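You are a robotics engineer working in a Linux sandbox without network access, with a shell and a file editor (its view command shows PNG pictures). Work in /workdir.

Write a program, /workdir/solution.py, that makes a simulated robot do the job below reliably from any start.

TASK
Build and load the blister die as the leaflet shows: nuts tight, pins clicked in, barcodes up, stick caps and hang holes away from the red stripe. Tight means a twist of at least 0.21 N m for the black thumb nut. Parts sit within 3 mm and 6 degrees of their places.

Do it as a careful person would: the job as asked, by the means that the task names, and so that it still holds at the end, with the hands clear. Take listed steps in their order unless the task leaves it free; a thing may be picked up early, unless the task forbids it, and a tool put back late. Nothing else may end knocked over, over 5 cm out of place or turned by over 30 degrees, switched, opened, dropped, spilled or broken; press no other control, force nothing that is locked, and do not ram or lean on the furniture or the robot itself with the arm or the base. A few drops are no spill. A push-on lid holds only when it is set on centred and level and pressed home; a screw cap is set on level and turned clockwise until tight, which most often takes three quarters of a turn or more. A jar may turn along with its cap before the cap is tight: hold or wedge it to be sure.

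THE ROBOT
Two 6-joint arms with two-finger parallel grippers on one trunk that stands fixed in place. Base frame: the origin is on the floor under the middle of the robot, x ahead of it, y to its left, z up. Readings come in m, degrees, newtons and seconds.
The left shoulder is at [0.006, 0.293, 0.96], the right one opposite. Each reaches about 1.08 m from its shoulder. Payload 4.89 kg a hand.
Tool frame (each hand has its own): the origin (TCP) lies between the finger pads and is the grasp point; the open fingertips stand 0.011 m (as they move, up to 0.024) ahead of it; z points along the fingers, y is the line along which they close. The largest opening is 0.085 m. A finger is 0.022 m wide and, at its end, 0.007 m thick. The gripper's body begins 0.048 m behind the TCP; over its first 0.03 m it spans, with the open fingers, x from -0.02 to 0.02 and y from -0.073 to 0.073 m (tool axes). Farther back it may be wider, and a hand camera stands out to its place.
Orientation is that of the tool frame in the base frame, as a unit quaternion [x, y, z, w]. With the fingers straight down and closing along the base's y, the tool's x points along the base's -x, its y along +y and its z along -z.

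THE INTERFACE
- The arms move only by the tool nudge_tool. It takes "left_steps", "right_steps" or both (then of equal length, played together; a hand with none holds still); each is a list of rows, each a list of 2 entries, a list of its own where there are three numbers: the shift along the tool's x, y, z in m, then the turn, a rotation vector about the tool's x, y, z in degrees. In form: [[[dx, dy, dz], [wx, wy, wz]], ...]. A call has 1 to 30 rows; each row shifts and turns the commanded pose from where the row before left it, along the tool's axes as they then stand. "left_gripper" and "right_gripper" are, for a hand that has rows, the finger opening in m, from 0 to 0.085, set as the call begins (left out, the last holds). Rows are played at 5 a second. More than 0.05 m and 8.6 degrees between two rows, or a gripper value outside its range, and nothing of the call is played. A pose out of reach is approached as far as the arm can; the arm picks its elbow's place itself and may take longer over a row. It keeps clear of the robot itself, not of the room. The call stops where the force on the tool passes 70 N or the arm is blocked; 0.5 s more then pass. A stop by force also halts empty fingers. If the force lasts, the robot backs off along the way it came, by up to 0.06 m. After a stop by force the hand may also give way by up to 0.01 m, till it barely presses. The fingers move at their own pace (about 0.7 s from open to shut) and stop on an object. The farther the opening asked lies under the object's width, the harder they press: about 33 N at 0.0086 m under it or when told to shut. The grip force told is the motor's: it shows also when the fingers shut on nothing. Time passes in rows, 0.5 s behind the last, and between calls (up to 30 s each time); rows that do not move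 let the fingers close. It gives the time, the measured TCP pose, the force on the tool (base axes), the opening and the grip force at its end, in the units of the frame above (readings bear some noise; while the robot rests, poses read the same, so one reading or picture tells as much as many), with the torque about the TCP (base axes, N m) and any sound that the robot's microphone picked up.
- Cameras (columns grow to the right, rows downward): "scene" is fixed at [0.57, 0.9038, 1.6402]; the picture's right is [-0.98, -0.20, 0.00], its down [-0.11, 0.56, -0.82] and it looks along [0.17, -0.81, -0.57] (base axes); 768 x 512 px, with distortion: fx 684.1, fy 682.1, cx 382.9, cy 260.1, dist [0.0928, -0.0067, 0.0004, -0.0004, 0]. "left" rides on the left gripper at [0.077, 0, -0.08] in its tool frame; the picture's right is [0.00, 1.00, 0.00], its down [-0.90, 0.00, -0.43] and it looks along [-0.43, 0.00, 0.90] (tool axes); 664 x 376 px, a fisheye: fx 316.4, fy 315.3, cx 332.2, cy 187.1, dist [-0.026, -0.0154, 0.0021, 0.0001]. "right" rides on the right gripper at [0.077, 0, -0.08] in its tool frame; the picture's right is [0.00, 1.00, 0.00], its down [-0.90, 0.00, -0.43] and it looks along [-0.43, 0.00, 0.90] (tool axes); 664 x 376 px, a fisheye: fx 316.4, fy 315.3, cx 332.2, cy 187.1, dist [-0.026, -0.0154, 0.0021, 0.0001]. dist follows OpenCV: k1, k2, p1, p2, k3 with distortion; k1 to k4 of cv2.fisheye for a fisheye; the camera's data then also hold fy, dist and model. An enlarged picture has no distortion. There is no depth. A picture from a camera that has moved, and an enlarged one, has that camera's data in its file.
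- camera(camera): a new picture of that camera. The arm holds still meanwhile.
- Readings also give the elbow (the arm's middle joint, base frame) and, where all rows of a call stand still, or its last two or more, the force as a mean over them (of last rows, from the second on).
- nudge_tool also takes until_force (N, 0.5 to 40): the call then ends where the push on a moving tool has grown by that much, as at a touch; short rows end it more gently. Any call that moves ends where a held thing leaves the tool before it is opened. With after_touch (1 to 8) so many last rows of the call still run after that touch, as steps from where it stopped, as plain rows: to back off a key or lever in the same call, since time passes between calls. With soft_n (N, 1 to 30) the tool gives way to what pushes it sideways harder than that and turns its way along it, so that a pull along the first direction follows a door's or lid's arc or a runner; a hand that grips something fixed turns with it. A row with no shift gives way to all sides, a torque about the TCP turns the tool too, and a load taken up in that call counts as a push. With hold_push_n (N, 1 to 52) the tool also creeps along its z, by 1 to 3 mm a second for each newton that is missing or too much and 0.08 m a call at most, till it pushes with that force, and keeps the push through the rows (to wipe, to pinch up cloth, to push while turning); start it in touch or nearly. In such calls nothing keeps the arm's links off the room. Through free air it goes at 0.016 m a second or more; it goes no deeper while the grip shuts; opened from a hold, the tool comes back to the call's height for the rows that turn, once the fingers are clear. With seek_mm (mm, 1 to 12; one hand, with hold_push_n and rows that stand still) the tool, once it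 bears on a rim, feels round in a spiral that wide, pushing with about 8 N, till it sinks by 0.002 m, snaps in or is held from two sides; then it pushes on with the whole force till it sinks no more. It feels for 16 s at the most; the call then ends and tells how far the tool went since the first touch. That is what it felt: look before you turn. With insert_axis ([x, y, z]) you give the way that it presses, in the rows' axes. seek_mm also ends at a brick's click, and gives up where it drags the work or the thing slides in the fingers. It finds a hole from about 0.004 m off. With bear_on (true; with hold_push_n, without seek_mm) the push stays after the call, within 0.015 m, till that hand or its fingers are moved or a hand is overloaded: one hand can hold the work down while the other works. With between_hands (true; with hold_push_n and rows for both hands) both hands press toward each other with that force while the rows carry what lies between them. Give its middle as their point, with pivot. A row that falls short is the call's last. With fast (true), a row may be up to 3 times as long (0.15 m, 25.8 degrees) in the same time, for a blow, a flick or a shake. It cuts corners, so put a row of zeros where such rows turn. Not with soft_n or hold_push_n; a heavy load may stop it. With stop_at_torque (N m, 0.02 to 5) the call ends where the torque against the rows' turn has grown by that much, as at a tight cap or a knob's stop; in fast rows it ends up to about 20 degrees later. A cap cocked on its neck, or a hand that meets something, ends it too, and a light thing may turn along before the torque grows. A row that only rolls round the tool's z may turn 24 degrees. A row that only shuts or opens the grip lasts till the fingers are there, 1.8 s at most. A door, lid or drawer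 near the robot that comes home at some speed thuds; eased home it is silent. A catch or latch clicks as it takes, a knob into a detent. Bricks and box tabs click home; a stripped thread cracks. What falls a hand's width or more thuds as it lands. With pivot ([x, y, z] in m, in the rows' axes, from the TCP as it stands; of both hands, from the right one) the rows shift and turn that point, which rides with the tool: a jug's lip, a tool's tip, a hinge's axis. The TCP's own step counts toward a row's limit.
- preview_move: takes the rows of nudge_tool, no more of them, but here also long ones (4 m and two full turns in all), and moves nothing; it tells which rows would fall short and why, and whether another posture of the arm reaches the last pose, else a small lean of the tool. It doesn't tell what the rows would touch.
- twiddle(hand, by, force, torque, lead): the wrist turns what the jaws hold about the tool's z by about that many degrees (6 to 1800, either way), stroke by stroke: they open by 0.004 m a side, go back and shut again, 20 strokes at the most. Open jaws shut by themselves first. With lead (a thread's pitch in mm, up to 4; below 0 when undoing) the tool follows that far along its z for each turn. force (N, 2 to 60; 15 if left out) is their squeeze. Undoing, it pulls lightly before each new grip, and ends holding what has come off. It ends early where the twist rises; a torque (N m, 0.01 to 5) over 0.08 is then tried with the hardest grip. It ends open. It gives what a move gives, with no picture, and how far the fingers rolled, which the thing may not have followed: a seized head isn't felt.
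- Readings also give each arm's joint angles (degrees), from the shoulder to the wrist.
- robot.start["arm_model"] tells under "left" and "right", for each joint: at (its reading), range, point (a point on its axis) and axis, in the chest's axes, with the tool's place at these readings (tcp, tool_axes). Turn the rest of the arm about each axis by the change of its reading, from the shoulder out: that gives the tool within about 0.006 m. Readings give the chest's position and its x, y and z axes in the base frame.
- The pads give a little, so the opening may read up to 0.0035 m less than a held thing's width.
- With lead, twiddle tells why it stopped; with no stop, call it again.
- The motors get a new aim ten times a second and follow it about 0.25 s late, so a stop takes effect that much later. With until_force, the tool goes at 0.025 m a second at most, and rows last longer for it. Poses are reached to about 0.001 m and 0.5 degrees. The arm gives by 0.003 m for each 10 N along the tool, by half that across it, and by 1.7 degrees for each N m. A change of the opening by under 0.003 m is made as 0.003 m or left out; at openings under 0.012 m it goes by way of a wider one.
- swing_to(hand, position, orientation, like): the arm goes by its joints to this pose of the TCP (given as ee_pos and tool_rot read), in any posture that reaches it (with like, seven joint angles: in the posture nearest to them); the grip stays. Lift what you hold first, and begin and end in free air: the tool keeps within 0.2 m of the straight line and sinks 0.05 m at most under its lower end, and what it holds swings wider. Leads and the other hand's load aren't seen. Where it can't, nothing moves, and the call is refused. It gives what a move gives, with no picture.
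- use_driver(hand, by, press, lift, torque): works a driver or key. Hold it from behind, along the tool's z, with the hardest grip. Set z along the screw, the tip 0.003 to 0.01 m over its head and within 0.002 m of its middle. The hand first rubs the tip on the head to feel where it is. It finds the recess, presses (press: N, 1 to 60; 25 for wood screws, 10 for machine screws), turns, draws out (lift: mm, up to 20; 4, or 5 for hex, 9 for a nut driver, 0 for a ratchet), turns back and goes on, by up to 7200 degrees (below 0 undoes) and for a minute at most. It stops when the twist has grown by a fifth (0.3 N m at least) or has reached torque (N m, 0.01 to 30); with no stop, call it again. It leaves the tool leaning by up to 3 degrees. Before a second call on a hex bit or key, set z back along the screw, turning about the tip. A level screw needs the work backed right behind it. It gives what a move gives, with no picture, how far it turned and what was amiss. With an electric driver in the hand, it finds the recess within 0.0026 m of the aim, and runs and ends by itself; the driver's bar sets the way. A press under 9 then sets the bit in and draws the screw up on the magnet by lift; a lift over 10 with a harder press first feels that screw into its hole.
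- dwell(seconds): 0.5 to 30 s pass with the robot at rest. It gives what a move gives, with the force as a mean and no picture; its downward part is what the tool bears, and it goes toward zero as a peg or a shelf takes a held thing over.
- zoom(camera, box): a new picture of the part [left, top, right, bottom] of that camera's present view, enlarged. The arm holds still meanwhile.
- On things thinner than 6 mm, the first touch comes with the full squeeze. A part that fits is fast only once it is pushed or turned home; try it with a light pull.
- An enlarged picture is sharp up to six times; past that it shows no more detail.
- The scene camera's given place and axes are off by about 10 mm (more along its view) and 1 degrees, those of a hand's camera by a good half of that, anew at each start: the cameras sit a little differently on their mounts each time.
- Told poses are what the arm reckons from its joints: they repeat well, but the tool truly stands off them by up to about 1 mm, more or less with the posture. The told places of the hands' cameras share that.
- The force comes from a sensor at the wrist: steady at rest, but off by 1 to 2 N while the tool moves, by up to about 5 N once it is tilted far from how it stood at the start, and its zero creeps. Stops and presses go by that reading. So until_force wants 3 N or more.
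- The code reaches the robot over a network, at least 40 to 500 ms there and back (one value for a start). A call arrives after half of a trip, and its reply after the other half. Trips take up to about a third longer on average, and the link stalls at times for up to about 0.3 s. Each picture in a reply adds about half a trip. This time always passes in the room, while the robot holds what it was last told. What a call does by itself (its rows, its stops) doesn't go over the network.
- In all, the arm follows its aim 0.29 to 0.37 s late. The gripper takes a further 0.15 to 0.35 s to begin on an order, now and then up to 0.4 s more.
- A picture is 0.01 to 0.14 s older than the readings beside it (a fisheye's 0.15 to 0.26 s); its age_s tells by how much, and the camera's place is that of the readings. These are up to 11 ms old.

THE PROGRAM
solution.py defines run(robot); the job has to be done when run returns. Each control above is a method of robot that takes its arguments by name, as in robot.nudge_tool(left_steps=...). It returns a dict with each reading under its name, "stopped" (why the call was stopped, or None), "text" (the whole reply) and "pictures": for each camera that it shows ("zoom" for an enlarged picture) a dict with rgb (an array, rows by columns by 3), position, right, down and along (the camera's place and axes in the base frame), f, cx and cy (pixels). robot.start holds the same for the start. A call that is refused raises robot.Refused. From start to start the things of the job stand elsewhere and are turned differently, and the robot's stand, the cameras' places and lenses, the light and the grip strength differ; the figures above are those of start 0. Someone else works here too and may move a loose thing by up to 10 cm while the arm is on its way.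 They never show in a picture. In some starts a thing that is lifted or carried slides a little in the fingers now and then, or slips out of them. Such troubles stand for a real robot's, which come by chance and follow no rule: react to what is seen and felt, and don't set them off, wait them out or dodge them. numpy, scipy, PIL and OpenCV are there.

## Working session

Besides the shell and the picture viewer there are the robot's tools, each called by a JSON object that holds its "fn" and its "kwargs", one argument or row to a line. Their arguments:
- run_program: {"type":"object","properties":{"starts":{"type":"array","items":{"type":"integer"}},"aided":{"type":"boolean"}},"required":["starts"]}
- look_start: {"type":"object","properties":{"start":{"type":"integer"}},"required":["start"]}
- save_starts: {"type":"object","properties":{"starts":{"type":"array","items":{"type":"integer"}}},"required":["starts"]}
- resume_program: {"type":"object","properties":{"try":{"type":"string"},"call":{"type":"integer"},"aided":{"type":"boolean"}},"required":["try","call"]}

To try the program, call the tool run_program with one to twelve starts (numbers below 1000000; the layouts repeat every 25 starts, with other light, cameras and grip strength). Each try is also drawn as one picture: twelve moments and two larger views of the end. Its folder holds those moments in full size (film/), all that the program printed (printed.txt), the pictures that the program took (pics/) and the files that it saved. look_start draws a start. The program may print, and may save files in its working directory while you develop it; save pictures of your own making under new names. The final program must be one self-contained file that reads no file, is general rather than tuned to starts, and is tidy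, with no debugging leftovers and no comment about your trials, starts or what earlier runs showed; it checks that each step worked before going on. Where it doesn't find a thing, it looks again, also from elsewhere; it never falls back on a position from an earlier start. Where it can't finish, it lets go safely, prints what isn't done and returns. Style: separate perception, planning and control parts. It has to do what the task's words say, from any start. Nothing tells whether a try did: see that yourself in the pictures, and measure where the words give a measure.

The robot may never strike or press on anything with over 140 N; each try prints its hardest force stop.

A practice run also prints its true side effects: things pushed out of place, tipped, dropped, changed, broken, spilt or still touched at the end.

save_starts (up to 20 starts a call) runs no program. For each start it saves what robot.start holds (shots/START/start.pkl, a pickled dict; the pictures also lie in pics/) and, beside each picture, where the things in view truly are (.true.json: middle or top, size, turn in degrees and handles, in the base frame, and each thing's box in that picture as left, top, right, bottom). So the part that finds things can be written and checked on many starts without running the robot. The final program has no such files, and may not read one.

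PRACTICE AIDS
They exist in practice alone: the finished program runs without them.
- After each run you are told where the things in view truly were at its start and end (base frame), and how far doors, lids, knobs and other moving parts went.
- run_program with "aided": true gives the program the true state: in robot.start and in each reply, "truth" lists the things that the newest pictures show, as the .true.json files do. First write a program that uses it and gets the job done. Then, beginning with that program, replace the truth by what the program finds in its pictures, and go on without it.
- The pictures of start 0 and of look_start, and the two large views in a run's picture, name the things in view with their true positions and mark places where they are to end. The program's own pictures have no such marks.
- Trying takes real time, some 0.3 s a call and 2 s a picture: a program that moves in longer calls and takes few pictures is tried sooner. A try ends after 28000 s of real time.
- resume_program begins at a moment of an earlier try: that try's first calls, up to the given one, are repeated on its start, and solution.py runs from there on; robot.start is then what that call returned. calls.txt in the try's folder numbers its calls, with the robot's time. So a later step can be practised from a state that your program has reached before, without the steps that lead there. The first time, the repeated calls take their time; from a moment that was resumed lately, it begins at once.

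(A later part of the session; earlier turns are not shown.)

```bash
cd /workdir/dev; cat src/45*.py src/50*.py src/55*.py src/57*.py src/60*.py
```

```text
# ----------------------------------------------------------------------------
# Perception: what is known about the table
# ----------------------------------------------------------------------------

@dataclass(eq=False)
class Part:
    kind: Kind
    pose: Pose
    grain: float = 0.0          # the size of a pixel in the sharpest look at it
    state: str = "loose"        # or "held" or "home"
    failed: list = field(default_factory=list)      # the grips that were tried on it in vain

    @property
    def solid(self):
        return self.kind.solid.at(self.pose)


class World:
    """The die, the fixed things round it and the parts seen so far."""
    WORK_AREA = (mm(-240, -640, -100), mm(235, 540, 100))
    TABLE_TOP = (mm(-240, -800, -70), mm(700, 800, -12))

    def __init__(self, die):
        self.die, self.parts, self.lost = die, [], {}
        self.table = Solid.of(self.TABLE_TOP).at(die)
        self.fixtures = [DIE.solid.at(die)]
        self.backdrop = self.walls([170 * MM], [0.0], 600 * MM)

    def standing(self, *without):
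        """All that stands on the table."""
        parts = [part.solid for part in self.parts if part not in without and part.state != "held"]
        return Solid.union([*self.fixtures, *parts])

    def opaque(self, *without):
        return self.standing(*without, *(part for part in self.parts if part.kind is BLISTER))

    def obstacles(self, *without):
        return Solid.union([self.backdrop, self.standing(*without)])

    def loose(self, *kinds):
        return [part for part in self.parts if part.kind in kinds and part.state == "loose"]

    def missing(self, kind):
        return kind.count - sum(part.kind.family is kind.family for part in self.parts)

    def forget(self, part):
        self.parts = [other for other in self.parts if other is not part]
        self.lost[part.kind.family] = part.pose.p

    def refit(self, picture, part):
        """Fits a part near where it was last seen; a pin may turn out to lie the other way round."""
        cover = self.opaque(part).near(part.pose.p, 0.2)
        guesses = [part.pose] + [part.pose @ Pose.level(*2 * PIN_MIDDLE, 180)] * (part.kind is PIN)
        search = (4 if part.kind.small else 6) * MM
        fits = [fit_part(picture, part.kind, guess, search, cover=cover) for guess in guesses]
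        return max(fits, key=lambda fit: fit.merit)

    @staticmethod
    def grain(picture, pose):
        """The size of a pixel on the table at that place, as far as it shows detail."""
        line = picture.pose.p - pose.p
        return np.linalg.norm(line) / picture.f / unit(line)[2]

    def observe(self, picture, kinds):
        """Brings the loose parts up to date with a picture, and takes in new ones of these kinds."""
        for part in self.loose(*LOOSE_KINDS):
            self.follow(picture, part)
        for kind in kinds:
            fits = [fit for z in self.heights(kind)
                    for fit in find_parts(picture, kind, z, lambda guess: self.may_lie(picture, kind, guess))]
            for fit in sorted(fits, key=lambda fit: -fit.merit):
                if self.may_lie(picture, kind, fit.pose):
                    self.add(Part(kind, fit.pose, self.grain(picture, fit.pose)))

    def heights(self, kind):
        """Where a part may lie: on its block, on the table or, once one has got lost, on the plate or the board."""
        perched = [TABLE - kind.perch.corners[:, 2].min()] if kind.perch else []
        dropped_on = [DIE.height, DIE.height + RISER.height + BOARD.height] * (kind in self.lost and kind is not PIN)
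        return perched + [TABLE + surface + kind.height for surface in [0.0] + dropped_on]

    def may_lie(self, picture, kind, pose):
        middle = pose(kind.solid.middles[0] * vec(1, 1, 0))
        if Solid.of(self.WORK_AREA).at(self.die).distance(middle) > 0 or self.grain(picture, pose) > 1.6 * MM:
            return False
        if kind.small and (self.standing().hides(middle, picture.pose.p) or in_sight(picture, kind, pose) < 0.95):
            return False
        foot = pose.p[2] - kind.height
        if not self.perched(kind, pose) and foot > self.standing().top(middle + UP * (foot - middle[2] + MM)) + 2 * MM:
            return False
        if any(part.solid.grown(mm(0, 0, 30)).clearance(kind.solid.at(pose)) < -4 * MM for part in self.loose(kind)):
            return False
        lesser = self.loose(*(other for other in LOOSE_KINDS[LOOSE_KINDS.index(kind) + 1:] if other.small))
        others = Solid.union([DIE.solid.at(self.die), *(part.solid for part in self.parts if part not in lesser)])
        return kind.solid.at(pose).clearance(others) > -4 * MM

    def perched(self, kind, pose):
        return kind.perch is not None and abs(pose.p[2] - self.heights(kind)[0]) < 2 * MM

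    def block_under(self, part):
        """The block that a part lies on, if it is known."""
        return next((block for block in self.fixtures[1:] if block.distance(part.pose.raised(-14 * MM).p) < 0), None)

    def add(self, part):
        """Takes in a newly seen part; small ones that it covers were a mistake."""
        self.parts = [other for other in self.parts
                      if other.state != "loose" or other.solid.clearance(part.solid) > -4 * MM] + [part]
        if self.perched(part.kind, part.pose) and not self.block_under(part):
            self.fixtures.append(part.kind.perch.at(part.pose))

    def follow(self, picture, part):
        """Refines a part that the picture shows well, or forgets it if it is no longer there."""
        kind, grain = part.kind, self.grain(picture, part.pose)
        if grain > 1.2 * MM or in_sight(picture, kind, part.pose) < (0.98 if kind.small else 0.7):
            return
        fit = self.refit(picture, part)
        if fit.sight < 0.7:
            return
        if fit.share > kind.good:
            if grain < 1.3 * part.grain or fit.pose.gap(part.pose)[0] > 4 * grain + 2 * MM:
                part.pose, part.grain = fit.pose, grain
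        elif grain < 1.3 * part.grain or fit.share < 0.4:
            self.forget(part)

    def unexplained_brass(self, picture):
        """Lines of sight to what may be pins that aren't known."""
        known = [part.solid for part in self.parts if part.kind.family in (PIN, NUT, STICK, CARD)]
        lines = brass_lines(picture, Solid.union(known).grown(0.5 * MM))
        return [line for line in lines if self.grain(picture, Pose.level(*line[0])) < 1.6 * MM
                and self.table.distance(line[0] - UP * 0.03) < 0 < self.backdrop.distance(line[0])]

    def locate_pin(self, line, pictures):
        """Takes in the pin on a line of sight, however it lies, if pictures from other sides bear it out."""
        lines = [line]
        for picture in pictures:
            gaps = [(np.linalg.norm(other - line, axis=1).min(), other) for other in self.unexplained_brass(picture)]
            lines += [other for gap, other in sorted(gaps, key=lambda pair: pair[0])[:1] if gap < 6 * MM]
        if len(lines) >= 3:
            middle = np.mean(lines, 0)[np.var(lines, 0).sum(1).argmin()]
            pose, share = fit_stray_pin(pictures, middle, self.opaque().near(middle, 0.15))
            if share > STRAY_PIN.good:
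                self.parts.append(self.pin_at(pose(PIN_MIDDLE), pose.R[:, 0]))

    def pin_at(self, middle, axis):
        """The pin whose head has this middle and axis: in a hole, flat on the table, or astray."""
        board = [part.pose for part in self.parts if part.kind is BOARD and part.state == "home"]
        for hole in [*self.die(RACK_HOLES), *(pose(place) for pose in board for place in PIN_HOLES)]:
            if abs(axis[2]) > 0.9 and np.linalg.norm((middle - hole - UP * 11 * MM) * vec(1, 1, 0.4)) < 3 * MM:
                return Part(STANDING_PIN, Pose.level(*hole), 0.3 * MM)
        lowest = self.standing().top(middle) + PIN.height
        flat = abs(axis[2]) < 0.15 and middle[2] < lowest + 2 * MM
        middle = vec(*middle[:2], lowest if flat else max(lowest, middle[2]))
        R = spin(bearing(axis)) @ turn(vec(0, 0 if flat else -np.degrees(np.arcsin(axis[2])), 0))
        kind = PIN if flat and lowest < TABLE + 7 * MM else STRAY_PIN
        return Part(kind, Pose(middle, R) @ Pose.level(*-PIN_MIDDLE), 0.3 * MM)

    def map_backdrop(self, pictures):
        """Marks what stands behind the parts: in each strip, all beyond the farthest bit of bare mat."""
        ahead, across = np.arange(100, 340, 4) * MM, np.arange(-520, 520, 10) * MM
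        grid = self.die(np.stack([*np.meshgrid(ahead, across), np.full((len(across), len(ahead)), -12 * MM)], -1))
        free = np.zeros(grid.shape[:2], bool)
        for picture in pictures:
            pixels = picture.project(grid)
            green = picture.shows(pixels) & (sample(picture.cue("red"), pixels) < -0.06)
            free |= ndimage.binary_opening(green, np.ones((2, 3)))
        for part in self.parts:
            free |= part.solid.distance(grid * vec(1, 1, 0) + UP * part.pose.p[2]) < 15 * MM
        feet = np.where(free, ahead, ahead[0]).max(1).reshape(-1, 4).min(1)
        self.backdrop = self.walls(feet, across.reshape(-1, 4).mean(1), 40 * MM)

    def walls(self, feet, places, width):
        """Strips of wall that lean back from these places on the table."""
        wall = Solid.of((vec(0, -width / 2, 0), vec(0.2, width / 2, 0.3)))
        return Solid.union(wall.at(self.die @ Pose(vec(foot, y, -DIE.height), turn(vec(0, 18, 0))))
                           for foot, y in zip(feet, places))

# ----------------------------------------------------------------------------
# Planning: reach
# ----------------------------------------------------------------------------

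class Reach:
    """Closed-form reach of one arm."""
    STRETCH, FOLD, ROLL_LIMIT, WRIST_BEND = 0.817, 0.25, 175.0, 0.42
    WRIST_ASIDE, WRIST_AHEAD, TOOL_LENGTH = 0.134, 0.100, 0.242
    HOUSINGS = Solid.of((mm(-160, -42, -42), mm(50, 42, 42)), (mm(-145, -60, -45), mm(-55, 190, 45)))

    def __init__(self, start, side):
        self.sign = 1.0 if side == "right" else -1.0
        self.base = np.array(start["arm_model"][side]["point"][0]) + start["chest position"]

    def wrist(self, tool):
        """The wrist's middle, the direction of the link that leads to it, and the arm's bearing."""
        middle = tool.p - self.TOOL_LENGTH * tool.R[:, 2]
        aside = np.degrees(np.arcsin(min(1.0, self.WRIST_ASIDE / np.hypot(*(middle - self.base)[:2]))))
        swing = bearing(middle - self.base) - self.sign * aside
        return middle, unit(cross(tool.R[:, 2], heading(swing + 90))), swing

    def solve(self, tool):
        """Shoulder-to-forearm-end distance, the wrist's roll (counter-clockwise from above), the arm's bearing."""
        middle, link, swing = self.wrist(tool)
        line, ahead = middle - self.WRIST_AHEAD * link - self.base, -tool.R[:, 0]
        roll = np.degrees(np.arctan2(cross(ahead, link) @ tool.R[:, 2], link @ ahead))
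        return np.hypot(line @ heading(swing), line[2]), roll, swing

    def with_wrist(self, body, tool):
        """A body that rides with the tool, set at that pose; with the wrist's housings if they come low."""
        if tool.lean < 35:
            return body.at(tool)
        middle, link, swing = self.wrist(tool)
        inward = -self.sign * heading(swing + 90)
        housings = self.HOUSINGS.at(Pose(middle, np.stack([link, inward, cross(link, inward)], 1)))
        return Solid.union([body.at(tool), housings])

    def margin(self, tool):
        """How far the pose lies inside the arm's reach; negative outside it, past the wrist's stop or straight."""
        stretch, roll, swing = self.solve(tool)
        bend = np.linalg.norm(cross(tool.R[:, 2], heading(swing + 90)))
        return min(self.STRETCH - stretch, stretch - self.FOLD, (self.ROLL_LIMIT - abs(roll)) * 2 * MM,
                   (bend - self.WRIST_BEND) * 0.2)

    def split(self, tool):
        """An orientation as a lean from straight down and a yaw that doesn't wrap at the wrist's stop."""
        axis = tool.R[:, 2]
        hinge = cross(-UP, axis)
        lean = hinge / max(np.linalg.norm(hinge), 1e-9) * np.degrees(np.arctan2(np.linalg.norm(hinge), -axis[2]))
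        yaw = bearing((turn(-lean) @ tool.R @ HAND_DOWN)[:, 0])
        _, roll, swing = self.solve(tool)
        return lean, swing + roll + wrap(yaw - swing - roll)

    def line(self, start, end, shift, angle):
        """Poses along a straight move in steps of at most this size, turning the way round that the wrist allows."""
        (lean0, yaw0), (lean1, yaw1) = self.split(start), self.split(end)
        least = max(start.gap(end)[0] / shift, np.hypot(np.linalg.norm(lean1 - lean0), yaw1 - yaw0) / angle)
        for steps in count(int(least) + 1):
            poses = [Pose(start.p + t * (end.p - start.p),
                          turn(lean0 + t * (lean1 - lean0)) @ spin(yaw0 + t * (yaw1 - yaw0)) @ HAND_DOWN)
                     for t in np.arange(1, steps + 1) / steps]
            if all(a.gap(b)[1] <= angle for a, b in zip([start] + poses, poses)):
                return poses

# ----------------------------------------------------------------------------
# Planning: grips
# ----------------------------------------------------------------------------

PLAY = 6 * MM                   # how much wider than a part the fingers stand before they shut and after they let go
HOVER = 60 * MM                 # how high over a grip the hand looks, and how far it then moves straight down and up
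LAST_LOOK = 25 * MM             # the height of its last look on the way down
CAMERA = mm(77, 0, -80)


@dataclass(frozen=True, eq=False)
class Grip:
    tool: Pose                  # in the part's frame
    width: float                # of the part between the pads
    shut: float                 # the opening asked for while it is held
    cost: float
    exact: bool = True          # otherwise it only serves to lay the part somewhere else
    grounded: bool = False      # whether the fingertips go down till they touch what the part lies on


def pinch(point, depth, width, yaw, tilt):
    """The tool pose whose pads are centred on a level line through `point` and reach `depth` below it."""
    side, slope = np.sign(tilt), np.radians(abs(tilt))
    chord = min(0.022 / np.cos(slope), depth / max(np.sin(slope) * np.cos(slope), 1e-9))
    top = vec(0.011 * side, 0, fingertip(width) - depth / np.cos(slope))
    on_pad = top + chord / 2 * vec(-side * np.cos(slope), 0, np.sin(slope))
    return hand_pose(point, yaw, tilt) @ Pose(-on_pad, np.eye(3))


def pinches(width, squeeze, points, depths, yaws, tilts, **traits):
    """Grips in all combinations; lengths are in mm, and each table maps its choices to their costs."""
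    return [Grip(pinch(mm(*point), depth * MM, width * MM, yaw, tilt), width * MM, (width - squeeze) * MM,
                 points[point] + depths[depth] + yaws[yaw] + tilts[tilt], **traits)
            for point, depth, yaw, tilt in product(points, depths, yaws, tilts)]


def pin_grips():
    """Grips that leave most of a pin's shank free, then those at any skew that get it away from a wall."""
    grips, depth = [], {5.9: 0}
    for grip in pinches(11.8, 11, {(0, 0, 0): 0}, depth, {180: 0}, {12: 0.2, 16: 0, 20: 0.2, 24: 0.8}, grounded=True):
        start = Solid.of(*hand_boxes(grip.width)[:1]).at(grip.tool).corners[:, 0].min()
        grips.append(replace(grip, tool=grip.tool.shifted(vec(-2.5 * MM - start, 0, 0))))
    corners = np.concatenate([PIN_HEAD, PIN_SHANK]) / MM
    for yaw in range(0, 360, 15):
        ahead, across = heading(yaw), heading(yaw + 90)
        low, high = (corners @ across).min(), (corners @ across).max()
        skew = abs(wrap(yaw, 180))
        middle = (low + high) / 2 * across + 5.4 * ahead[0] * ahead
        points = {tuple(middle + shift * ahead): 1 + abs(shift) / 4 + (2.5 if 0 < skew < 90 else skew / 60)
                  for shift in (0, -3, 3, -5.5, 5.5) + ((-8, 8) if skew < 50 else ())}
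        grips += pinches(high - low, high - low - 0.8, points, depth, {yaw: 0}, SLANTS, exact=False, grounded=True)
    return grips


EITHER_WAY = {0: 0, 180: 0}
SLANTS = {tilt: abs(tilt) / 20 for tilt in (0, 10, -10, 20, -20, 28, -30, -40)}
GRIPS = {
    RISER: pinches(24, 12, {(0, 0, -12): 0, (-20, 0, -12): 1.5, (20, 0, -12): 1.5}, {7: 0, -2: 2}, EITHER_WAY, SLANTS),
    BOARD: pinches(35.6, 12, {(7, 0, -5): 0}, {3.5: 0}, EITHER_WAY, SLANTS),
    NUT: pinches(28, 12, {(0, 0, -8): 0, (0, 0, -2): 2}, {4.5: 0}, {0: 0}, SLANTS),
    PIN: pin_grips(),
    STANDING_PIN: pinches(11.8, 11, {(0, 0, 8): 0}, {5: 0}, {0: 0}, SLANTS),
    STICK: pinches(24, 4, {(0, 0, 0): 0}, {3.5: 0}, EITHER_WAY, SLANTS),
    BLISTER: pinches(50, 4, {(0, 0, -0.5): 0, (-15, 0, -0.5): 1, (15, 0, -0.5): 1}, {4: 0}, EITHER_WAY, SLANTS),
    CARD: pinches(58, 2.5, {(0, 0, -0.3): 0, (-15, 0, -0.3): 1, (15, 0, -0.3): 1}, {4: 0}, EITHER_WAY, SLANTS),
}


def likenesses(kind, pose):
    """The poses at which a part looks as it does at `pose`, each with the cost of handling it that way."""
    if kind is STICK:
        return [(pose @ Pose(vec(0, 0, 0), turn(vec(roll, 0, 0))), abs(roll) / 14) for roll in (0, 10, -10, 20, -20)]
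    upright = kind.period == 0 or abs(pose.R[2, 0]) > 0.9
    return [(Pose(pose.p, spin(yaw) @ pose.R), 0.0) for yaw in range(0, 360, 12 if upright else kind.period)]


@dataclass(frozen=True, eq=False)
class Stance:
    """A grip on a part that stands at `pose`."""
    grip: Grip
    pose: Pose
    cost: float

    @property
    def tool(self):
        return self.pose @ self.grip.tool


class Site:
    """A place of a part, with the ways in which one arm can hold it there."""

    def __init__(self, reach, world, kind, pose, without=None, exact=False):
        self.reach, self.kind, self.pose = reach, kind, pose
        self.table, self.obstacles = world.table, world.obstacles(without).near(pose.p, 0.5)
        self.grips = sorted((grip for grip in GRIPS[kind] if grip.exact or not exact), key=lambda grip: grip.cost)
        self.poses, self.known = likenesses(kind, pose), {}

    def stance(self, grip):
        """The cheapest stance with this grip, or None."""
        if grip not in self.known:
            self.known[grip] = next(self.stances(grip), None)
        return self.known[grip]

    def stances(self, grip):
        """The stances with this grip from which the hand can rise, the cheapest first."""
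        hand, clear = Solid.of(*hand_boxes(grip.width + PLAY)), []
        for stance in sorted(self.within_reach(grip), key=lambda stance: stance.cost):
            while clear and clear[0].cost <= stance.cost:
                yield clear.pop(0)
            gap = self.gap(hand, stance)
            if gap > 0.8 * MM:
                blind = self.obstacles.hides(stance.pose.p + UP * 4 * MM, stance.tool.raised(LAST_LOOK)(CAMERA))
                clear.append(replace(stance, cost=stance.cost + max(0.0, 2 - gap / (3 * MM)) + 1.5 * blind))
                clear.sort(key=lambda stance: stance.cost)
        yield from clear

    def within_reach(self, grip):
        for pose, cost in self.poses:
            tool = pose @ grip.tool
            margin = min(self.reach.margin(tool), self.reach.margin(tool.raised(HOVER)))
            if margin > 3 * MM:
                roll = abs(self.reach.solve(tool)[1])
                yield Stance(grip, pose, cost + roll / 180 + max(0.0, 1 - margin / (25 * MM)))

    def gap(self, hand, stance):
        """The least gap to other things on the way up from a stance; 0 if the table is in the way."""
        hand, gap = self.reach.with_wrist(hand, stance.tool.raised(stance.grip.grounded * MM)), 1.0
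        if hand.clearance(self.table) < 0.8 * MM:
            return 0.0
        for rise in (0, HOVER / 3, HOVER):
            if gap > 0:
                gap = min(gap, hand.at(Pose(UP * rise, np.eye(3))).clearance(self.obstacles))
        return gap


@dataclass(frozen=True, eq=False)
class Transfer:
    """One arm takes a part at one site and sets it down at another."""
    pick: Stance
    place: Stance
    cost: float


def plan_transfer(source, target, failed=()):
    """The cheapest transfer between two sites of one arm, or None; grips that have failed cost more."""
    best = None
    for grip in target.grips:
        if best and grip.cost >= best.cost:
            break
        first, second = sorted((source, target), key=lambda site: grip not in site.known)
        if first.stance(grip) and second.stance(grip):
            pick, place = source.stance(grip), target.stance(grip)
            transfer = Transfer(pick, place, grip.cost + pick.cost + place.cost + failed.count(grip))
            if not best or transfer.cost < best.cost:
                best = transfer
    return best

# ----------------------------------------------------------------------------
# Planning: handing a part on by way of the table
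# ----------------------------------------------------------------------------

def free_places(world, part):
    """Poses on the bare table for a part, the handiest first."""
    kind, obstacles = part.kind, world.obstacles(part)
    side = np.sign(world.die.inv(part.pose.p)[1])
    spots = [mm(x, y, 0) for x in range(-200, 120, 25) for y in range(-500, 501, 25)]
    spots.sort(key=lambda spot: np.linalg.norm(spot - mm(-150, 200 * side, 0)))
    yaws = sorted(range(-180, 180, 30), key=abs) if kind.period else [0]
    on_table = world.table.grown(mm(-30, -150, 100))
    for spot in spots:
        middle = world.die(spot) * vec(1, 1, 0) + UP * (TABLE + kind.height)
        if obstacles.distance(middle) > 30 * MM and on_table.distance(middle) < -min(kind.solid.halves[0, 0], 0.03):
            for pose in (Pose(middle, world.die.R @ spin(yaw)) for yaw in yaws if -90 <= yaw < 90 or kind.period > 180):
                if kind.solid.at(pose).clearance(obstacles) > 12 * MM:
                    yield pose


def plan_relay(reaches, world, part, targets, tries=150):
    """Which arm takes the part to a place from which the first arm can get it to a target, and that site; or None."""
    sources = [Site(reach, world, part.kind, part.pose, part) for reach in reaches]
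    able = [source for source in sources if any(source.stance(grip) for grip in source.grips)]
    plans = []
    for pose in islice(free_places(world, part), tries if able else 0):
        stops = {reach: Site(reach, world, part.kind, pose, part) for reach in reaches}
        onward = next(filter(None, (plan_transfer(stops[reaches[0]], target) for target in targets)), None)
        for source in able if onward else []:
            if transfer := plan_transfer(source, stops[source.reach], part.failed):
                plans.append((transfer.cost + onward.cost, stops[source.reach]))
        if len(plans) >= 12:
            break
    return min(plans, key=lambda plan: plan[0])[1] if plans else None


def plan_errand(reaches, world, kind, targets):
    """Which part of a kind to take next and where to: one of the targets, or a stop on the way. None if none can go.

    The easiest goes first, but for pins beside the rack, which get hard to reach as it fills."""
    direct = {}
    for part in world.loose(kind):
        source = Site(reaches[0], world, kind, part.pose, part)
        transfers = ((plan_transfer(source, target, part.failed), target) for target in targets)
        direct[part] = next(((transfer.cost, target) for transfer, target in transfers if transfer), (np.inf, None))

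    def rank(part):
        from_rack = np.linalg.norm(world.die(RACK_HOLES) - part.pose.p, axis=1).min()
        return not (kind is PIN and from_rack < 90 * MM), direct[part][0]

    for part in sorted(direct, key=rank):
        if target := direct[part][1] or plan_relay(reaches, world, part, targets):
            return part, target
    return None

# ----------------------------------------------------------------------------
# Planning: views and routes
# ----------------------------------------------------------------------------

CRUISE = TABLE + 95 * MM        # nothing of the hand or its load comes lower than this on a longer move


def view_of(reach, lens, world, target, yaw, slant, distance):
    """A tool pose from which the camera faces `target`, leaning outward as far as the reach needs; or None."""
    hinge = np.cross(-UP, unit((target - reach.base) * vec(1, 1, 0)))
    hand = Solid.of(*hand_boxes(0.085))
    for lean in range(0, 60, 5):
        tool = Pose(vec(0, 0, 0), turn(hinge * lean) @ hand_pose(target, yaw, slant).R)
        tool = tool.shifted(target - (tool @ lens.mount)(UP * distance))
        if (reach.margin(tool) > 10 * MM and hand.at(tool).corners[:, 2].min() > CRUISE - 10 * MM
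                and hand.at(tool).clearance(world.backdrop) > 15 * MM):
            return tool
    return None


def line_is_clear(reach, body, room, start, end, gap):
    """Whether a straight move stays within reach and keeps `gap` from the room, or what its ends leave of it."""
    gap = min(gap, *(reach.with_wrist(body, pose).clearance(room) - 2 * MM for pose in (start, end)))
    margin = min(0.0, reach.margin(start), reach.margin(end)) - 1 * MM
    return all(reach.margin(pose) > margin and reach.with_wrist(body, pose).clearance(room) > gap
               for pose in reach.line(start, end, 20 * MM, 6.0))


def routes(reach, body, room, start, end):
    """Lists of waypoints that take `body`, given in the tool frame, from start to end by a clear way."""
    distance, angle = start.gap(end)
    if distance < 50 * MM and angle < 30 and line_is_clear(reach, body, room, start, end, 10 * MM):
        yield [end]
    for lift, pull in sorted(product((0, 0.03, 0.07, 0.12), (0, 0.03, 0.07, 0.15)), key=sum):
        ups = [pose.raised(max(0.0, CRUISE - body.at(pose).corners[:, 2].min()) + lift) for pose in (start, end)]
        ins = [pose.shifted(pull * unit((reach.base - pose.p) * vec(1, 1, 0))) for pose in ups]
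        lowest = min(body.at(pose).corners[:, 2].min() for pose in reach.line(*ins, 40 * MM, 10.0))
        waypoints = [start, *ins, end]
        if (lowest > CRUISE - 10 * MM and min(reach.margin(pose) for pose in ins) > 0
                and all(line_is_clear(reach, body, room, a, b, 15 * MM) for a, b in zip(waypoints, waypoints[1:]))):
            yield waypoints[1:]
```

```bash
cd /workdir/dev; cat src/70*.py src/75*.py src/80*.py
```

```text
# ----------------------------------------------------------------------------
# Control: one arm
# ----------------------------------------------------------------------------

class Trouble(Exception):
    """A step went wrong in a way that another attempt may mend."""


class OutOfReach(Trouble):
    """No attempt can succeed while things lie as they do."""


class Arm:
    """One arm with its gripper and camera."""
    ROW_TIME, ROW_SHIFT, ROW_TURN, ROW_ROLL, ROWS = 0.2, 0.048, 8.4, 23.0, 30

    def __init__(self, robot, side):
        self.robot, self.side = robot, side
        self.reach, self.lens = Reach(robot.start, side), Lens(robot.start, side)
        self.reply = robot.start
        self.aim, self.sounds = self.pose, []

    def read(self, name):
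        return self.reply[f"{self.side}_{name}"]

    @property
    def pose(self):
        return Pose(np.array(self.read("ee_pos")), Rotation.from_quat(self.read("tool_rot")).as_matrix())

    @property
    def opening(self):
        return self.read("grip_width")

    @property
    def force(self):
        return np.array(self.read("wrist_force"))

    @property
    def twist(self):
        return self.read("ft_torque")[2]

    @property
    def holding(self):
        return self.read("finger_force") > 1.0 and self.opening > 4 * MM

    def note(self, reply):
        self.reply = reply
        self.sounds += [line for line in reply["text"].splitlines() if line.startswith("heard")]

    def steps(self, poses):
        """The rows that lead from the present aim through these poses, as a call's argument."""
        steps = [a.inv @ b for a, b in zip([self.aim] + poses, poses)]
        return {self.side + "_steps": [[step.p.tolist(), turn_of(step.R).round(6).tolist()] for step in steps]}

    def play(self, poses, opening=None, rest=0, **options):
        """Runs through the poses, one a row; returns why it was stopped, or None."""
        poses = list(poses)
        poses += (poses[-1:] or [self.aim]) * rest
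        while poses:
            batch, poses = poses[:self.ROWS], poses[self.ROWS:]
            call = self.steps(batch)
            if opening is not None:
                call[self.side + "_gripper"], opening = float(np.clip(opening, 0.0, 0.085)), None
            self.note(self.robot.nudge_tool(**call, **options))
            self.aim = batch[-1]
            if self.reply["stopped"] or "hold_push_n" in options:
                self.aim = self.pose
                return self.reply["stopped"]
        return None

    def rows(self, start, waypoints, speed):
        poses = [start]
        for waypoint in waypoints:
            if max(poses[-1].gap(waypoint)) > 1e-5:
                poses += self.reach.line(poses[-1], waypoint, min(self.ROW_SHIFT, speed * self.ROW_TIME), self.ROW_TURN)
        return poses[1:]

    def can_follow(self, waypoints):
        """Whether the robot finds this way within its reach."""
        rows = self.rows(self.aim, waypoints, 1.0)
        rows = rows[::-1 - len(rows) // (self.ROWS + 1)][::-1]
        return not rows or "every row is in reach" in self.robot.preview_move(**self.steps(rows))["text"]

    def move(self, *waypoints, speed=0.24, **options):
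        """Moves through free air."""
        if stopped := self.play(self.rows(self.aim, waypoints, speed), **options):
            raise Trouble(f"the {self.side} arm was {stopped}")
        distance, angle = self.pose.gap(self.aim)
        if distance > 10 * MM or angle > 6:
            self.aim = self.pose
            raise Trouble(f"the {self.side} arm fell short of its aim")

    def settle(self, tool, tolerance=0.25 * MM, speed=0.08):
        """Moves to a pose and works off what the joints fall short of it."""
        self.move(tool, speed=speed, rest=1)
        for _ in range(3):
            miss = self.pose.p - tool.p
            self.aim = self.pose
            if np.linalg.norm(miss * vec(1, 1, 0.4)) < tolerance and self.pose.gap(tool)[1] < 0.2:
                break
            self.move(tool, rest=1)

    def feel_down(self, tool, force, speed=0.025):
        """Goes down to a pose unless it meets this force first; returns how far above the pose it ended."""
        self.play(self.rows(self.aim, [tool], speed), until_force=force)
        return self.pose.p[2] - tool.p[2]

    def seek(self, push, width):
        """Presses straight down and feels round for a hole."""
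        self.play([], rest=3, hold_push_n=push, seek_mm=width / MM, insert_axis=(self.aim.R.T @ -UP).tolist())

    def rise(self, height):
        """Goes straight up, slowly at first, as far as the arm gets."""
        self.move(self.aim.raised(min(height, 15 * MM)), speed=0.05)
        self.play(self.rows(self.aim, [self.aim.raised(max(0.0, height - 15 * MM))], 0.12), rest=2)
        self.aim = self.aim if self.pose.gap(self.aim)[0] < 10 * MM else self.pose

    def set_fingers(self, opening):
        self.play([], opening, rest=1)

    def roll(self, angle, sink=0.0, **options):
        """Turns about the tool's axis, clockwise from behind, and goes along it by `sink`."""
        rows = max(1, int(np.ceil(abs(angle) / self.ROW_ROLL)))
        shares = np.arange(1, rows + 1) / rows
        return self.play([self.aim @ Pose(UP * sink * t, spin(angle * t)) for t in shares], **options)

    def look(self, points=None):
        """An enlarged picture round `points`; without them, the widest square one."""
        least = self.lens.size[1] if points is None else 56
        points = (self.aim @ self.lens.mount)(UP) if points is None else points
        reply = self.robot.zoom(camera=self.side, box=self.lens.box_round(self.aim, points, least))
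        return Picture(reply["pictures"]["zoom"], self.lens, self.opening)

# ----------------------------------------------------------------------------
# Control: looking round, and carrying parts
# ----------------------------------------------------------------------------

@dataclass(eq=False)
class Load:
    """A part in a hand."""
    part: Part
    grip: Grip
    held: Pose                  # the part's pose in the tool frame
    origin: Pose                # where it was taken from
    target: Site


class Bench:
    """Both arms at the table. One works at a time while the other is parked; the right one builds."""
    FIRST_VIEWS = [(0.82, -0.2), (0.72, -0.3), (0.8, -0.05), (0.8, -0.45), (0.65, -0.1)]
    CALIBRATION_VIEWS = [(0, -20, 0.34), (0, 0, 0.23), (80, 0, 0.23), (80, -10, 0.32), (150, 0, 0.28),
                         (-100, -10, 0.32), (-100, 0, 0.23)]

    def __init__(self, robot):
        self.right, self.left = Arm(robot, "right"), Arm(robot, "left")
        self.arm, self.load, self.world = self.right, None, None

    @staticmethod
    def parking(arm):
        return hand_pose(vec(0.5, -0.5 * arm.reach.sign, 1.05))

    def use(self, arm):
        if arm is not self.arm:
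            self.travel(self.parking(self.arm))
            self.arm = arm

    def try_travel(self, tool, opening=None, beyond=()):
        """Takes the working hand to a pose by a clear route that can go on to those `beyond`, if there is one."""
        arm = self.arm
        body = [Solid.of(*hand_boxes(max(arm.opening, opening or 0)))]
        body += [self.load.part.kind.solid.at(self.load.held)] if self.load else []
        for waypoints in islice(routes(arm.reach, Solid.union(body), self.world.room(), arm.aim, tool), 5):
            if arm.can_follow([*waypoints, *beyond]):
                arm.move(*waypoints, opening=opening, rest=2)
                return True
        return False

    def travel(self, tool, opening=None):
        if not self.try_travel(tool, opening):
            raise Trouble("there is no clear way for the hand")

    def look_at(self, target, yaw=0, slant=-10, distance=0.34):
        """A wide picture of a place on the table; None if the working arm can't get one."""
        tool = view_of(self.arm.reach, self.arm.lens, self.world, target, yaw, slant, distance)
        return self.arm.look() if tool and self.try_travel(tool, 0.085) else None

    def locate_die(self):
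        self.left.move(self.parking(self.left))
        for x, y in self.FIRST_VIEWS:
            self.right.move(hand_pose(vec(x, y, 1.04), 0, -10), opening=0.085, rest=2)
            picture = self.right.look()
            self.right.lens.balance(picture)
            if die := find_die(picture):
                self.world = World(die)
                return
        raise Trouble("the base plate is not to be seen")

    def calibrate(self, yaw, farther):
        """Finds the working camera's mount, and the die's place, from several looks at the die."""
        arm, die, pictures = self.arm, self.world.die, []
        for turn_on in (0, 25, -25):
            views = (self.look_at(die(mm(-38, 0, 0)), yaw + turn_on + view_yaw, slant, distance + farther)
                     for view_yaw, slant, distance in self.CALIBRATION_VIEWS)
            pictures += [picture for picture in views if picture]
            arm.lens.mount = arm.lens.told
            pose, misfit = calibrate(arm.lens, pictures, die, DIE.outline)
            if misfit < 1.2:
                return pose, pictures
        raise Trouble(f"the {arm.side} camera's pictures of the base plate don't agree")

    def survey(self):
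        """Calibrates both cameras and maps the table."""
        self.locate_die()
        die, pictures = self.calibrate(0, 0.0)
        self.world = World(die)
        pictures += self.sweep([(-130, 0), (-130, -240), (-130, -480), (110, -480), (110, -240), (110, 0)])
        self.use(self.left)
        left_side = self.sweep([(-130, 400), (-130, 220), (110, 400), (110, 220)])
        self.left.lens.balance(left_side[0])
        self.calibrate(-40, 0.03)
        for picture in pictures + left_side:
            self.world.observe(picture)
            picture.cache.clear()
        self.world.map_backdrop(pictures + left_side)

    def sweep(self, spots):
        pictures = [self.look_at(self.world.die(mm(x, y, -12))) for x, y in spots]
        return [picture for picture in pictures if picture]

    def search(self, kind):
        """Looks round, from where one was lost to all over the table, till one more part of a kind is known."""
        wanted = self.world.missing(kind) - 1
        near = self.world.lost.get(kind, self.world.die.p) * vec(1, 1, 0) + UP * TABLE
        spots = [self.world.die(mm(x, y, -12)) for x in (-160, -30, 100) for y in range(-540, 460, 140)]
        spots.sort(key=lambda spot: np.linalg.norm(spot - near))
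        looks = [(near, 0, 0.3), (near, 90, 0.24), (near, -90, 0.24)]
        for spot, yaw, distance in looks + [(spot, yaw, 0.26) for yaw in (0, 100) for spot in spots]:
            self.use(self.left if self.world.die.inv(spot)[1] > 0.3 else self.right)
            if picture := self.look_at(spot, yaw, -10, distance):
                self.world.observe(picture)
            if self.world.missing(kind) <= wanted:
                return
        raise Trouble(f"a {kind.name} is not to be found")

    def close_look(self, kind, pose):
        margin = 25 * MM if kind.small else 10 * MM
        return self.arm.look(kind.solid.at(pose).grown(margin * vec(1, 1, 0)).corners)

    def inspect(self, part):
        """Brings a part's pose up to date from where the hand stands; returns whether it is still there."""
        picture = self.close_look(part.kind, part.pose)
        fit = self.world.refit(picture, part)
        if fit.sight < 0.4:
            return True
        if fit.share > part.kind.good:
            part.pose, part.grain = fit.pose, self.world.grain(picture, fit.pose)
            return True
        self.miss(part)
        return False

    def miss(self, part):
        """Forgets a part that isn't where it was seen, and looks round that place."""
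        self.world.forget(part)
        self.arm.rise(max(0.0, TABLE + 0.09 - self.arm.aim.p[2]))
        self.world.observe(self.arm.look())

    def source(self, part, reach):
        return Site(reach, self.world, part.kind, part.pose, part)

    def line_up(self, part, target):
        """Hovers over a part and looks again till the plan to take it to `target` holds; None if it no longer does."""
        for looks in range(5):
            transfer = plan_transfer(self.source(part, target.reach), target, part.failed)
            if transfer is None:
                return None
            above = transfer.pick.tool.raised(HOVER)
            distance, angle = above.gap(self.arm.aim)
            if looks and distance < 15 * MM and angle < 25:
                return transfer.pick
            if not self.try_travel(above, transfer.pick.grip.width + PLAY, [transfer.pick.tool]):
                part.failed.append(transfer.pick.grip)
                return None
            if not self.inspect(part):
                return None
        return None

    def take(self, part, target):
        """Takes a part in a grip that gets it to `target`; returns False if it has to be planned anew."""
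        self.use(self.right if target.reach is self.right.reach else self.left)
        stance = self.line_up(part, target)
        if stance is None:
            return False
        arm, tool, grip, seen = self.arm, stance.tool, stance.grip, part.pose
        arm.move(tool.raised(HOVER - 10 * MM), opening=grip.width + PLAY)
        arm.settle(tool.raised(LAST_LOOK), 0.5 * MM)
        if not self.inspect(part):
            return False
        if part.pose.gap(seen)[0] > 2.5 * MM or part.pose.gap(seen)[1] > 10:
            arm.rise(HOVER - LAST_LOOK)
            return False
        part.failed.append(grip)
        self.shut_on(part, stance)
        held = arm.pose.inv @ stance.pose.raised((arm.pose.p[2] - tool.p[2]) * grip.grounded)
        held = replace(grip.tool.inv, p=held.p * vec(1, 0, 1) + grip.tool.inv.p * vec(0, 1, 0))
        self.load, part.state = Load(part, grip, held, stance.pose, target), "held"
        arm.rise(HOVER)
        return True

    def shut_on(self, part, stance):
        arm, grip = self.arm, stance.grip
        lowest = stance.tool.raised(-1.5 * MM * grip.grounded)
        arm.feel_down(lowest, 5.0)
        if arm.pose.p[2] > stance.tool.p[2] + 2.5 * MM:
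            raise Trouble(f"the fingers met something beside a {part.kind.name}")
        arm.set_fingers(grip.shut)
        if not arm.holding or grip.exact and abs(arm.opening - grip.width) > 4 * MM:
            arm.set_fingers(grip.width + PLAY)
            self.miss(part)
            raise Trouble(f"the fingers didn't shut on a {part.kind.name} as they should")

    def let_go(self, pose, state):
        """Opens the fingers, notes the part at `pose` and rises to the hover above it."""
        part = self.load.part
        self.arm.set_fingers(self.load.grip.width + PLAY)
        part.pose, part.state, self.load = pose, state, None
        self.arm.rise(HOVER)
        return part

    def fetch(self, kind, *goals):
        """Gets a part into the right hand so that it can be set at one of the goals."""
        for _ in range(8):
            if not self.world.loose(kind):
                self.search(kind)
            targets = [Site(self.right.reach, self.world, kind, goal, exact=True) for goal in goals]
            errand = plan_errand([self.right.reach, self.left.reach], self.world, kind, targets)
            if errand is None:
                raise OutOfReach(f"no {kind.name} can be reached")
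            if self.take(*errand):
                if errand[1] in targets:
                    return
                self.lay_down()
        raise Trouble(f"no {kind.name} could be taken")

    def check_load(self):
        """Makes sure that the part is still in the fingers, and looks how it sits there."""
        if not self.arm.holding:
            raise Trouble(f"a {self.load.part.kind.name} has slipped out of the fingers")

    def carry(self, height):
        """Brings the load to `height` over its target; returns its pose there and the tool's."""
        load = self.load
        for stance in islice(load.target.stances(load.grip), 5):
            if self.try_travel(stance.tool.raised(height + 15 * MM), beyond=[stance.tool]):
                self.check_load()
                tool = stance.pose @ load.held.inv
                self.arm.settle(tool.raised(height))
                return stance.pose, tool
        raise Trouble(f"there is no clear way for a {load.part.kind.name}")

    def lay_down(self):
        pose, tool = self.carry(25 * MM)
        self.arm.feel_down(tool, 4.0)
        self.let_go(pose.levelled, "loose").failed.clear()

    def recover(self):
        """After trouble: frees the hand, and puts back what it still holds or notes where it was lost."""
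        arm, load = self.arm, self.load
        arm.play([], rest=2)
        if load and not arm.holding:
            load.part.pose, self.load = arm.pose @ load.held, None
            self.world.forget(load.part)
        arm.rise(max(0.0, min(HOVER, TABLE + 0.13 - arm.aim.p[2])))
        if self.load:
            load.target = Site(arm.reach, self.world, load.part.kind, load.origin.levelled)
            failed = list(load.part.failed)
            self.lay_down()
            load.part.failed = failed

# ----------------------------------------------------------------------------
# The job
# ----------------------------------------------------------------------------

class Job:
    """The leaflet's steps. The pins lie flat, so each is first stood in the rack and then taken from above."""
    ATTEMPTS = 6
    TIGHT, LEAD = 0.24, 1.25 * MM
    PROBES = [(0, 0), (1.6, 0), (-1.6, 0), (0, 1.6), (0, -1.6), (3.2, 0), (-3.2, 0)]

    def __init__(self, bench):
        self.bench, self.arm = bench, bench.right

    @property
    def world(self):
        return self.bench.world

    def seat(self, place, height):
        return self.world.die @ Pose.level(*(place + UP * height * MM))

    def steps(self):
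        """Each step's name, its method and its place on the die."""
        groups = [("riser bar", self.set_riser, STUDS), ("nest board", self.set_board, [mm(0, 0, 0)]),
                  ("thumb nut", self.screw_on_nut, STUDS), ("guide pin", self.click_in_pin, PIN_HOLES),
                  ("blister", self.load_blister, NESTS), ("glue stick", self.load_stick, NESTS),
                  ("card", self.load_card, NESTS)]
        return [(f"{name} {n} of {len(places)}", method, place)
                for name, method, places in groups for n, place in enumerate(places, 1)]

    def persist(self, action, *arguments):
        """Repeats an action till it has worked; returns whether it has."""
        for attempt in range(self.ATTEMPTS):
            try:
                if attempt:
                    self.bench.recover()
                action(*arguments)
                return True
            except OutOfReach as trouble:
                print("Giving up:", trouble)
                break
            except Trouble as trouble:
                print("Trying again:", trouble)
        return False

    def confirm(self, part):
        """Looks whether a part that was let go sits at its place."""

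    def find_hole(self, tool, entry, inside, force):
        """Lowers the load from `entry` above a pose; till it gets within `inside` of it, tries a little beside it."""
        across = tool.R[:, 1]
        ahead = cross(across, UP)
        for x, y in self.PROBES:
            aim = tool.shifted((x * ahead + y * across) * MM)
            if x or y:
                self.arm.move(self.arm.aim.at_height(tool.p[2] + entry), speed=0.05)
                self.arm.settle(aim.raised(entry))
            if self.arm.feel_down(aim, force) < inside:
                return
        raise Trouble(f"a {self.bench.load.part.kind.name} doesn't find its hole")

    def rack_pin(self):
        taken = Solid.union(part.solid for part in self.world.loose(STANDING_PIN))
        holes = [hole for hole in map(self.world.die, RACK_HOLES) if taken.distance(hole) > 5 * MM]
        self.bench.fetch(PIN, *(Pose(hole + UP * 3.5 * MM, PIN_UPRIGHT.R) for hole in holes))
        pose, tool = self.bench.carry(7 * MM)
        self.find_hole(tool, 7 * MM, 2 * MM, 4.0)
        self.bench.load.part.kind = STANDING_PIN
        pin = self.bench.let_go(Pose.level(*pose.raised(-3.5 * MM).p), "loose")
        pin.failed.clear()
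        self.confirm(pin)

    def thread_on(self, kind, seat, entry):
        """Lowers a part over the studs."""
        self.bench.fetch(kind, seat)
        _, tool = self.bench.carry(entry + 3 * MM)
        for _ in range(3):
            if self.arm.feel_down(tool.raised(-2 * MM), 8.0) < 5 * MM:
                return self.confirm(self.bench.let_go(seat, "home"))
            self.arm.seek(10.0, 4 * MM)
        raise Trouble(f"a {kind.name} doesn't go over the studs")

    def set_riser(self, stud):
        self.thread_on(RISER, self.seat(stud, 24), 45 * MM)

    def set_board(self, middle):
        self.thread_on(BOARD, self.seat(middle, 34), 21 * MM)

    def screw_on_nut(self, stud):
        self.bench.fetch(NUT, self.seat(stud, 61))
        _, tool = self.bench.carry(3 * MM)
        if self.arm.feel_down(tool.raised(-6 * MM), 5.0) > 4.5 * MM:
            self.arm.seek(6.0, 3 * MM)
        nut = self.bench.let_go(self.seat(stud, 57.6), "home")
        self.tighten(nut, self.seat(stud, 50))
        self.confirm(nut)

    def tighten(self, nut, seat):
        """Runs a nut down in long, light strokes, then draws it up in small steps with a hard grip."""
        arm, wide, light, hard = self.arm, 34 * MM, 25 * MM, 16 * MM
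        grip = pinch(mm(0, 0, -8), 4.5 * MM, 28 * MM, 0, 0)
        tool = nut.pose @ grip
        self.bench.travel(tool.raised(HOVER), wide)
        arm.settle(tool.raised(17 * MM))
        arm.feel_down(tool, 5.0)
        lowest = (seat @ grip).p[2]
        for stroke in range(16):
            self.regrip(wide, light, 150)
            sink = min(self.LEAD * 300 / 360, arm.aim.p[2] - lowest)
            if (arm.roll(300, sink, stop_at_torque=0.08) or stroke > 11) and self.draw_up(self.regrip(wide, hard, 100)):
                break
        else:
            raise Trouble("a thumb nut doesn't get tight")
        arm.set_fingers(wide)
        nut.pose = seat
        arm.rise(HOVER)

    def regrip(self, wide, shut, roll):
        """Opens, turns the wrist back to this roll and shuts again; returns the twist read with open fingers."""
        self.arm.set_fingers(wide)
        self.arm.roll(self.arm.reach.solve(self.arm.aim)[1] - roll, rest=4)
        idle = self.arm.twist
        self.arm.set_fingers(shut)
        return idle

    def draw_up(self, idle):
        """Turns on in small steps till the readings add up to a twist well over that of a tight nut."""
        excess = 0.0
        for _ in range(40):
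            self.arm.roll(3.0, rest=1)
            excess += max(0.0, self.arm.twist - idle - self.TIGHT)
            if excess > 0.2:
                return True
        return False

    def click_in_pin(self, hole):
        if not self.world.loose(STANDING_PIN):
            self.rack_pin()
        seat = self.seat(hole, 34)
        self.bench.fetch(STANDING_PIN, seat)
        _, tool = self.bench.carry(10.5 * MM)
        self.arm.sounds.clear()
        self.find_hole(tool, 10.5 * MM, 7.2 * MM, 10.0)
        pin = self.bench.let_go(seat, "home")
        self.press_home(pin)
        self.confirm(pin)

    def press_home(self, pin):
        """Presses on a pin's top with the shut fingertips."""
        arm = self.arm
        tool = hand_pose(pin.pose.p + UP * (19 * MM + fingertip(0.0)), arm.reach.split(arm.aim)[1])
        arm.move(tool.raised(30 * MM), opening=0.0, speed=0.1, rest=3)
        arm.settle(tool.raised(10 * MM))
        arm.feel_down(tool.raised(-15 * MM), 35.0)
        arm.move(arm.aim.at_height(tool.p[2] + 20 * MM), speed=0.05)
        arm.move(tool.raised(HOVER), opening=30 * MM, speed=0.1, rest=2)

    def lay_in(self, kind, seat, clear, drop):
        """Lowers a light part from `clear` above its seat and lets it go from `drop` above it."""
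        self.bench.fetch(kind, seat.raised(drop))
        _, tool = self.bench.carry(clear - drop)
        self.arm.feel_down(tool, 3.0)
        self.confirm(self.bench.let_go(seat, "home"))

    def load_blister(self, nest):
        self.lay_in(BLISTER, self.seat(nest, 35), 34 * MM, 4.5 * MM)

    def load_stick(self, nest):
        self.lay_in(STICK, self.seat(nest, 16.5), 40 * MM, 24 * MM)

    def load_card(self, nest):
        self.lay_in(CARD, self.seat(nest, 35.8), 22 * MM, 4.5 * MM)


def run(robot):
    bench = Bench(robot)
    job = Job(bench)
    bench.survey()
    for _ in range(PIN.count):
        if not job.persist(job.rack_pin):
            break
    for name, method, place in job.steps():
        if not job.persist(method, place):
            print("Not done:", name)
    bench.travel(bench.parking(bench.arm))
```

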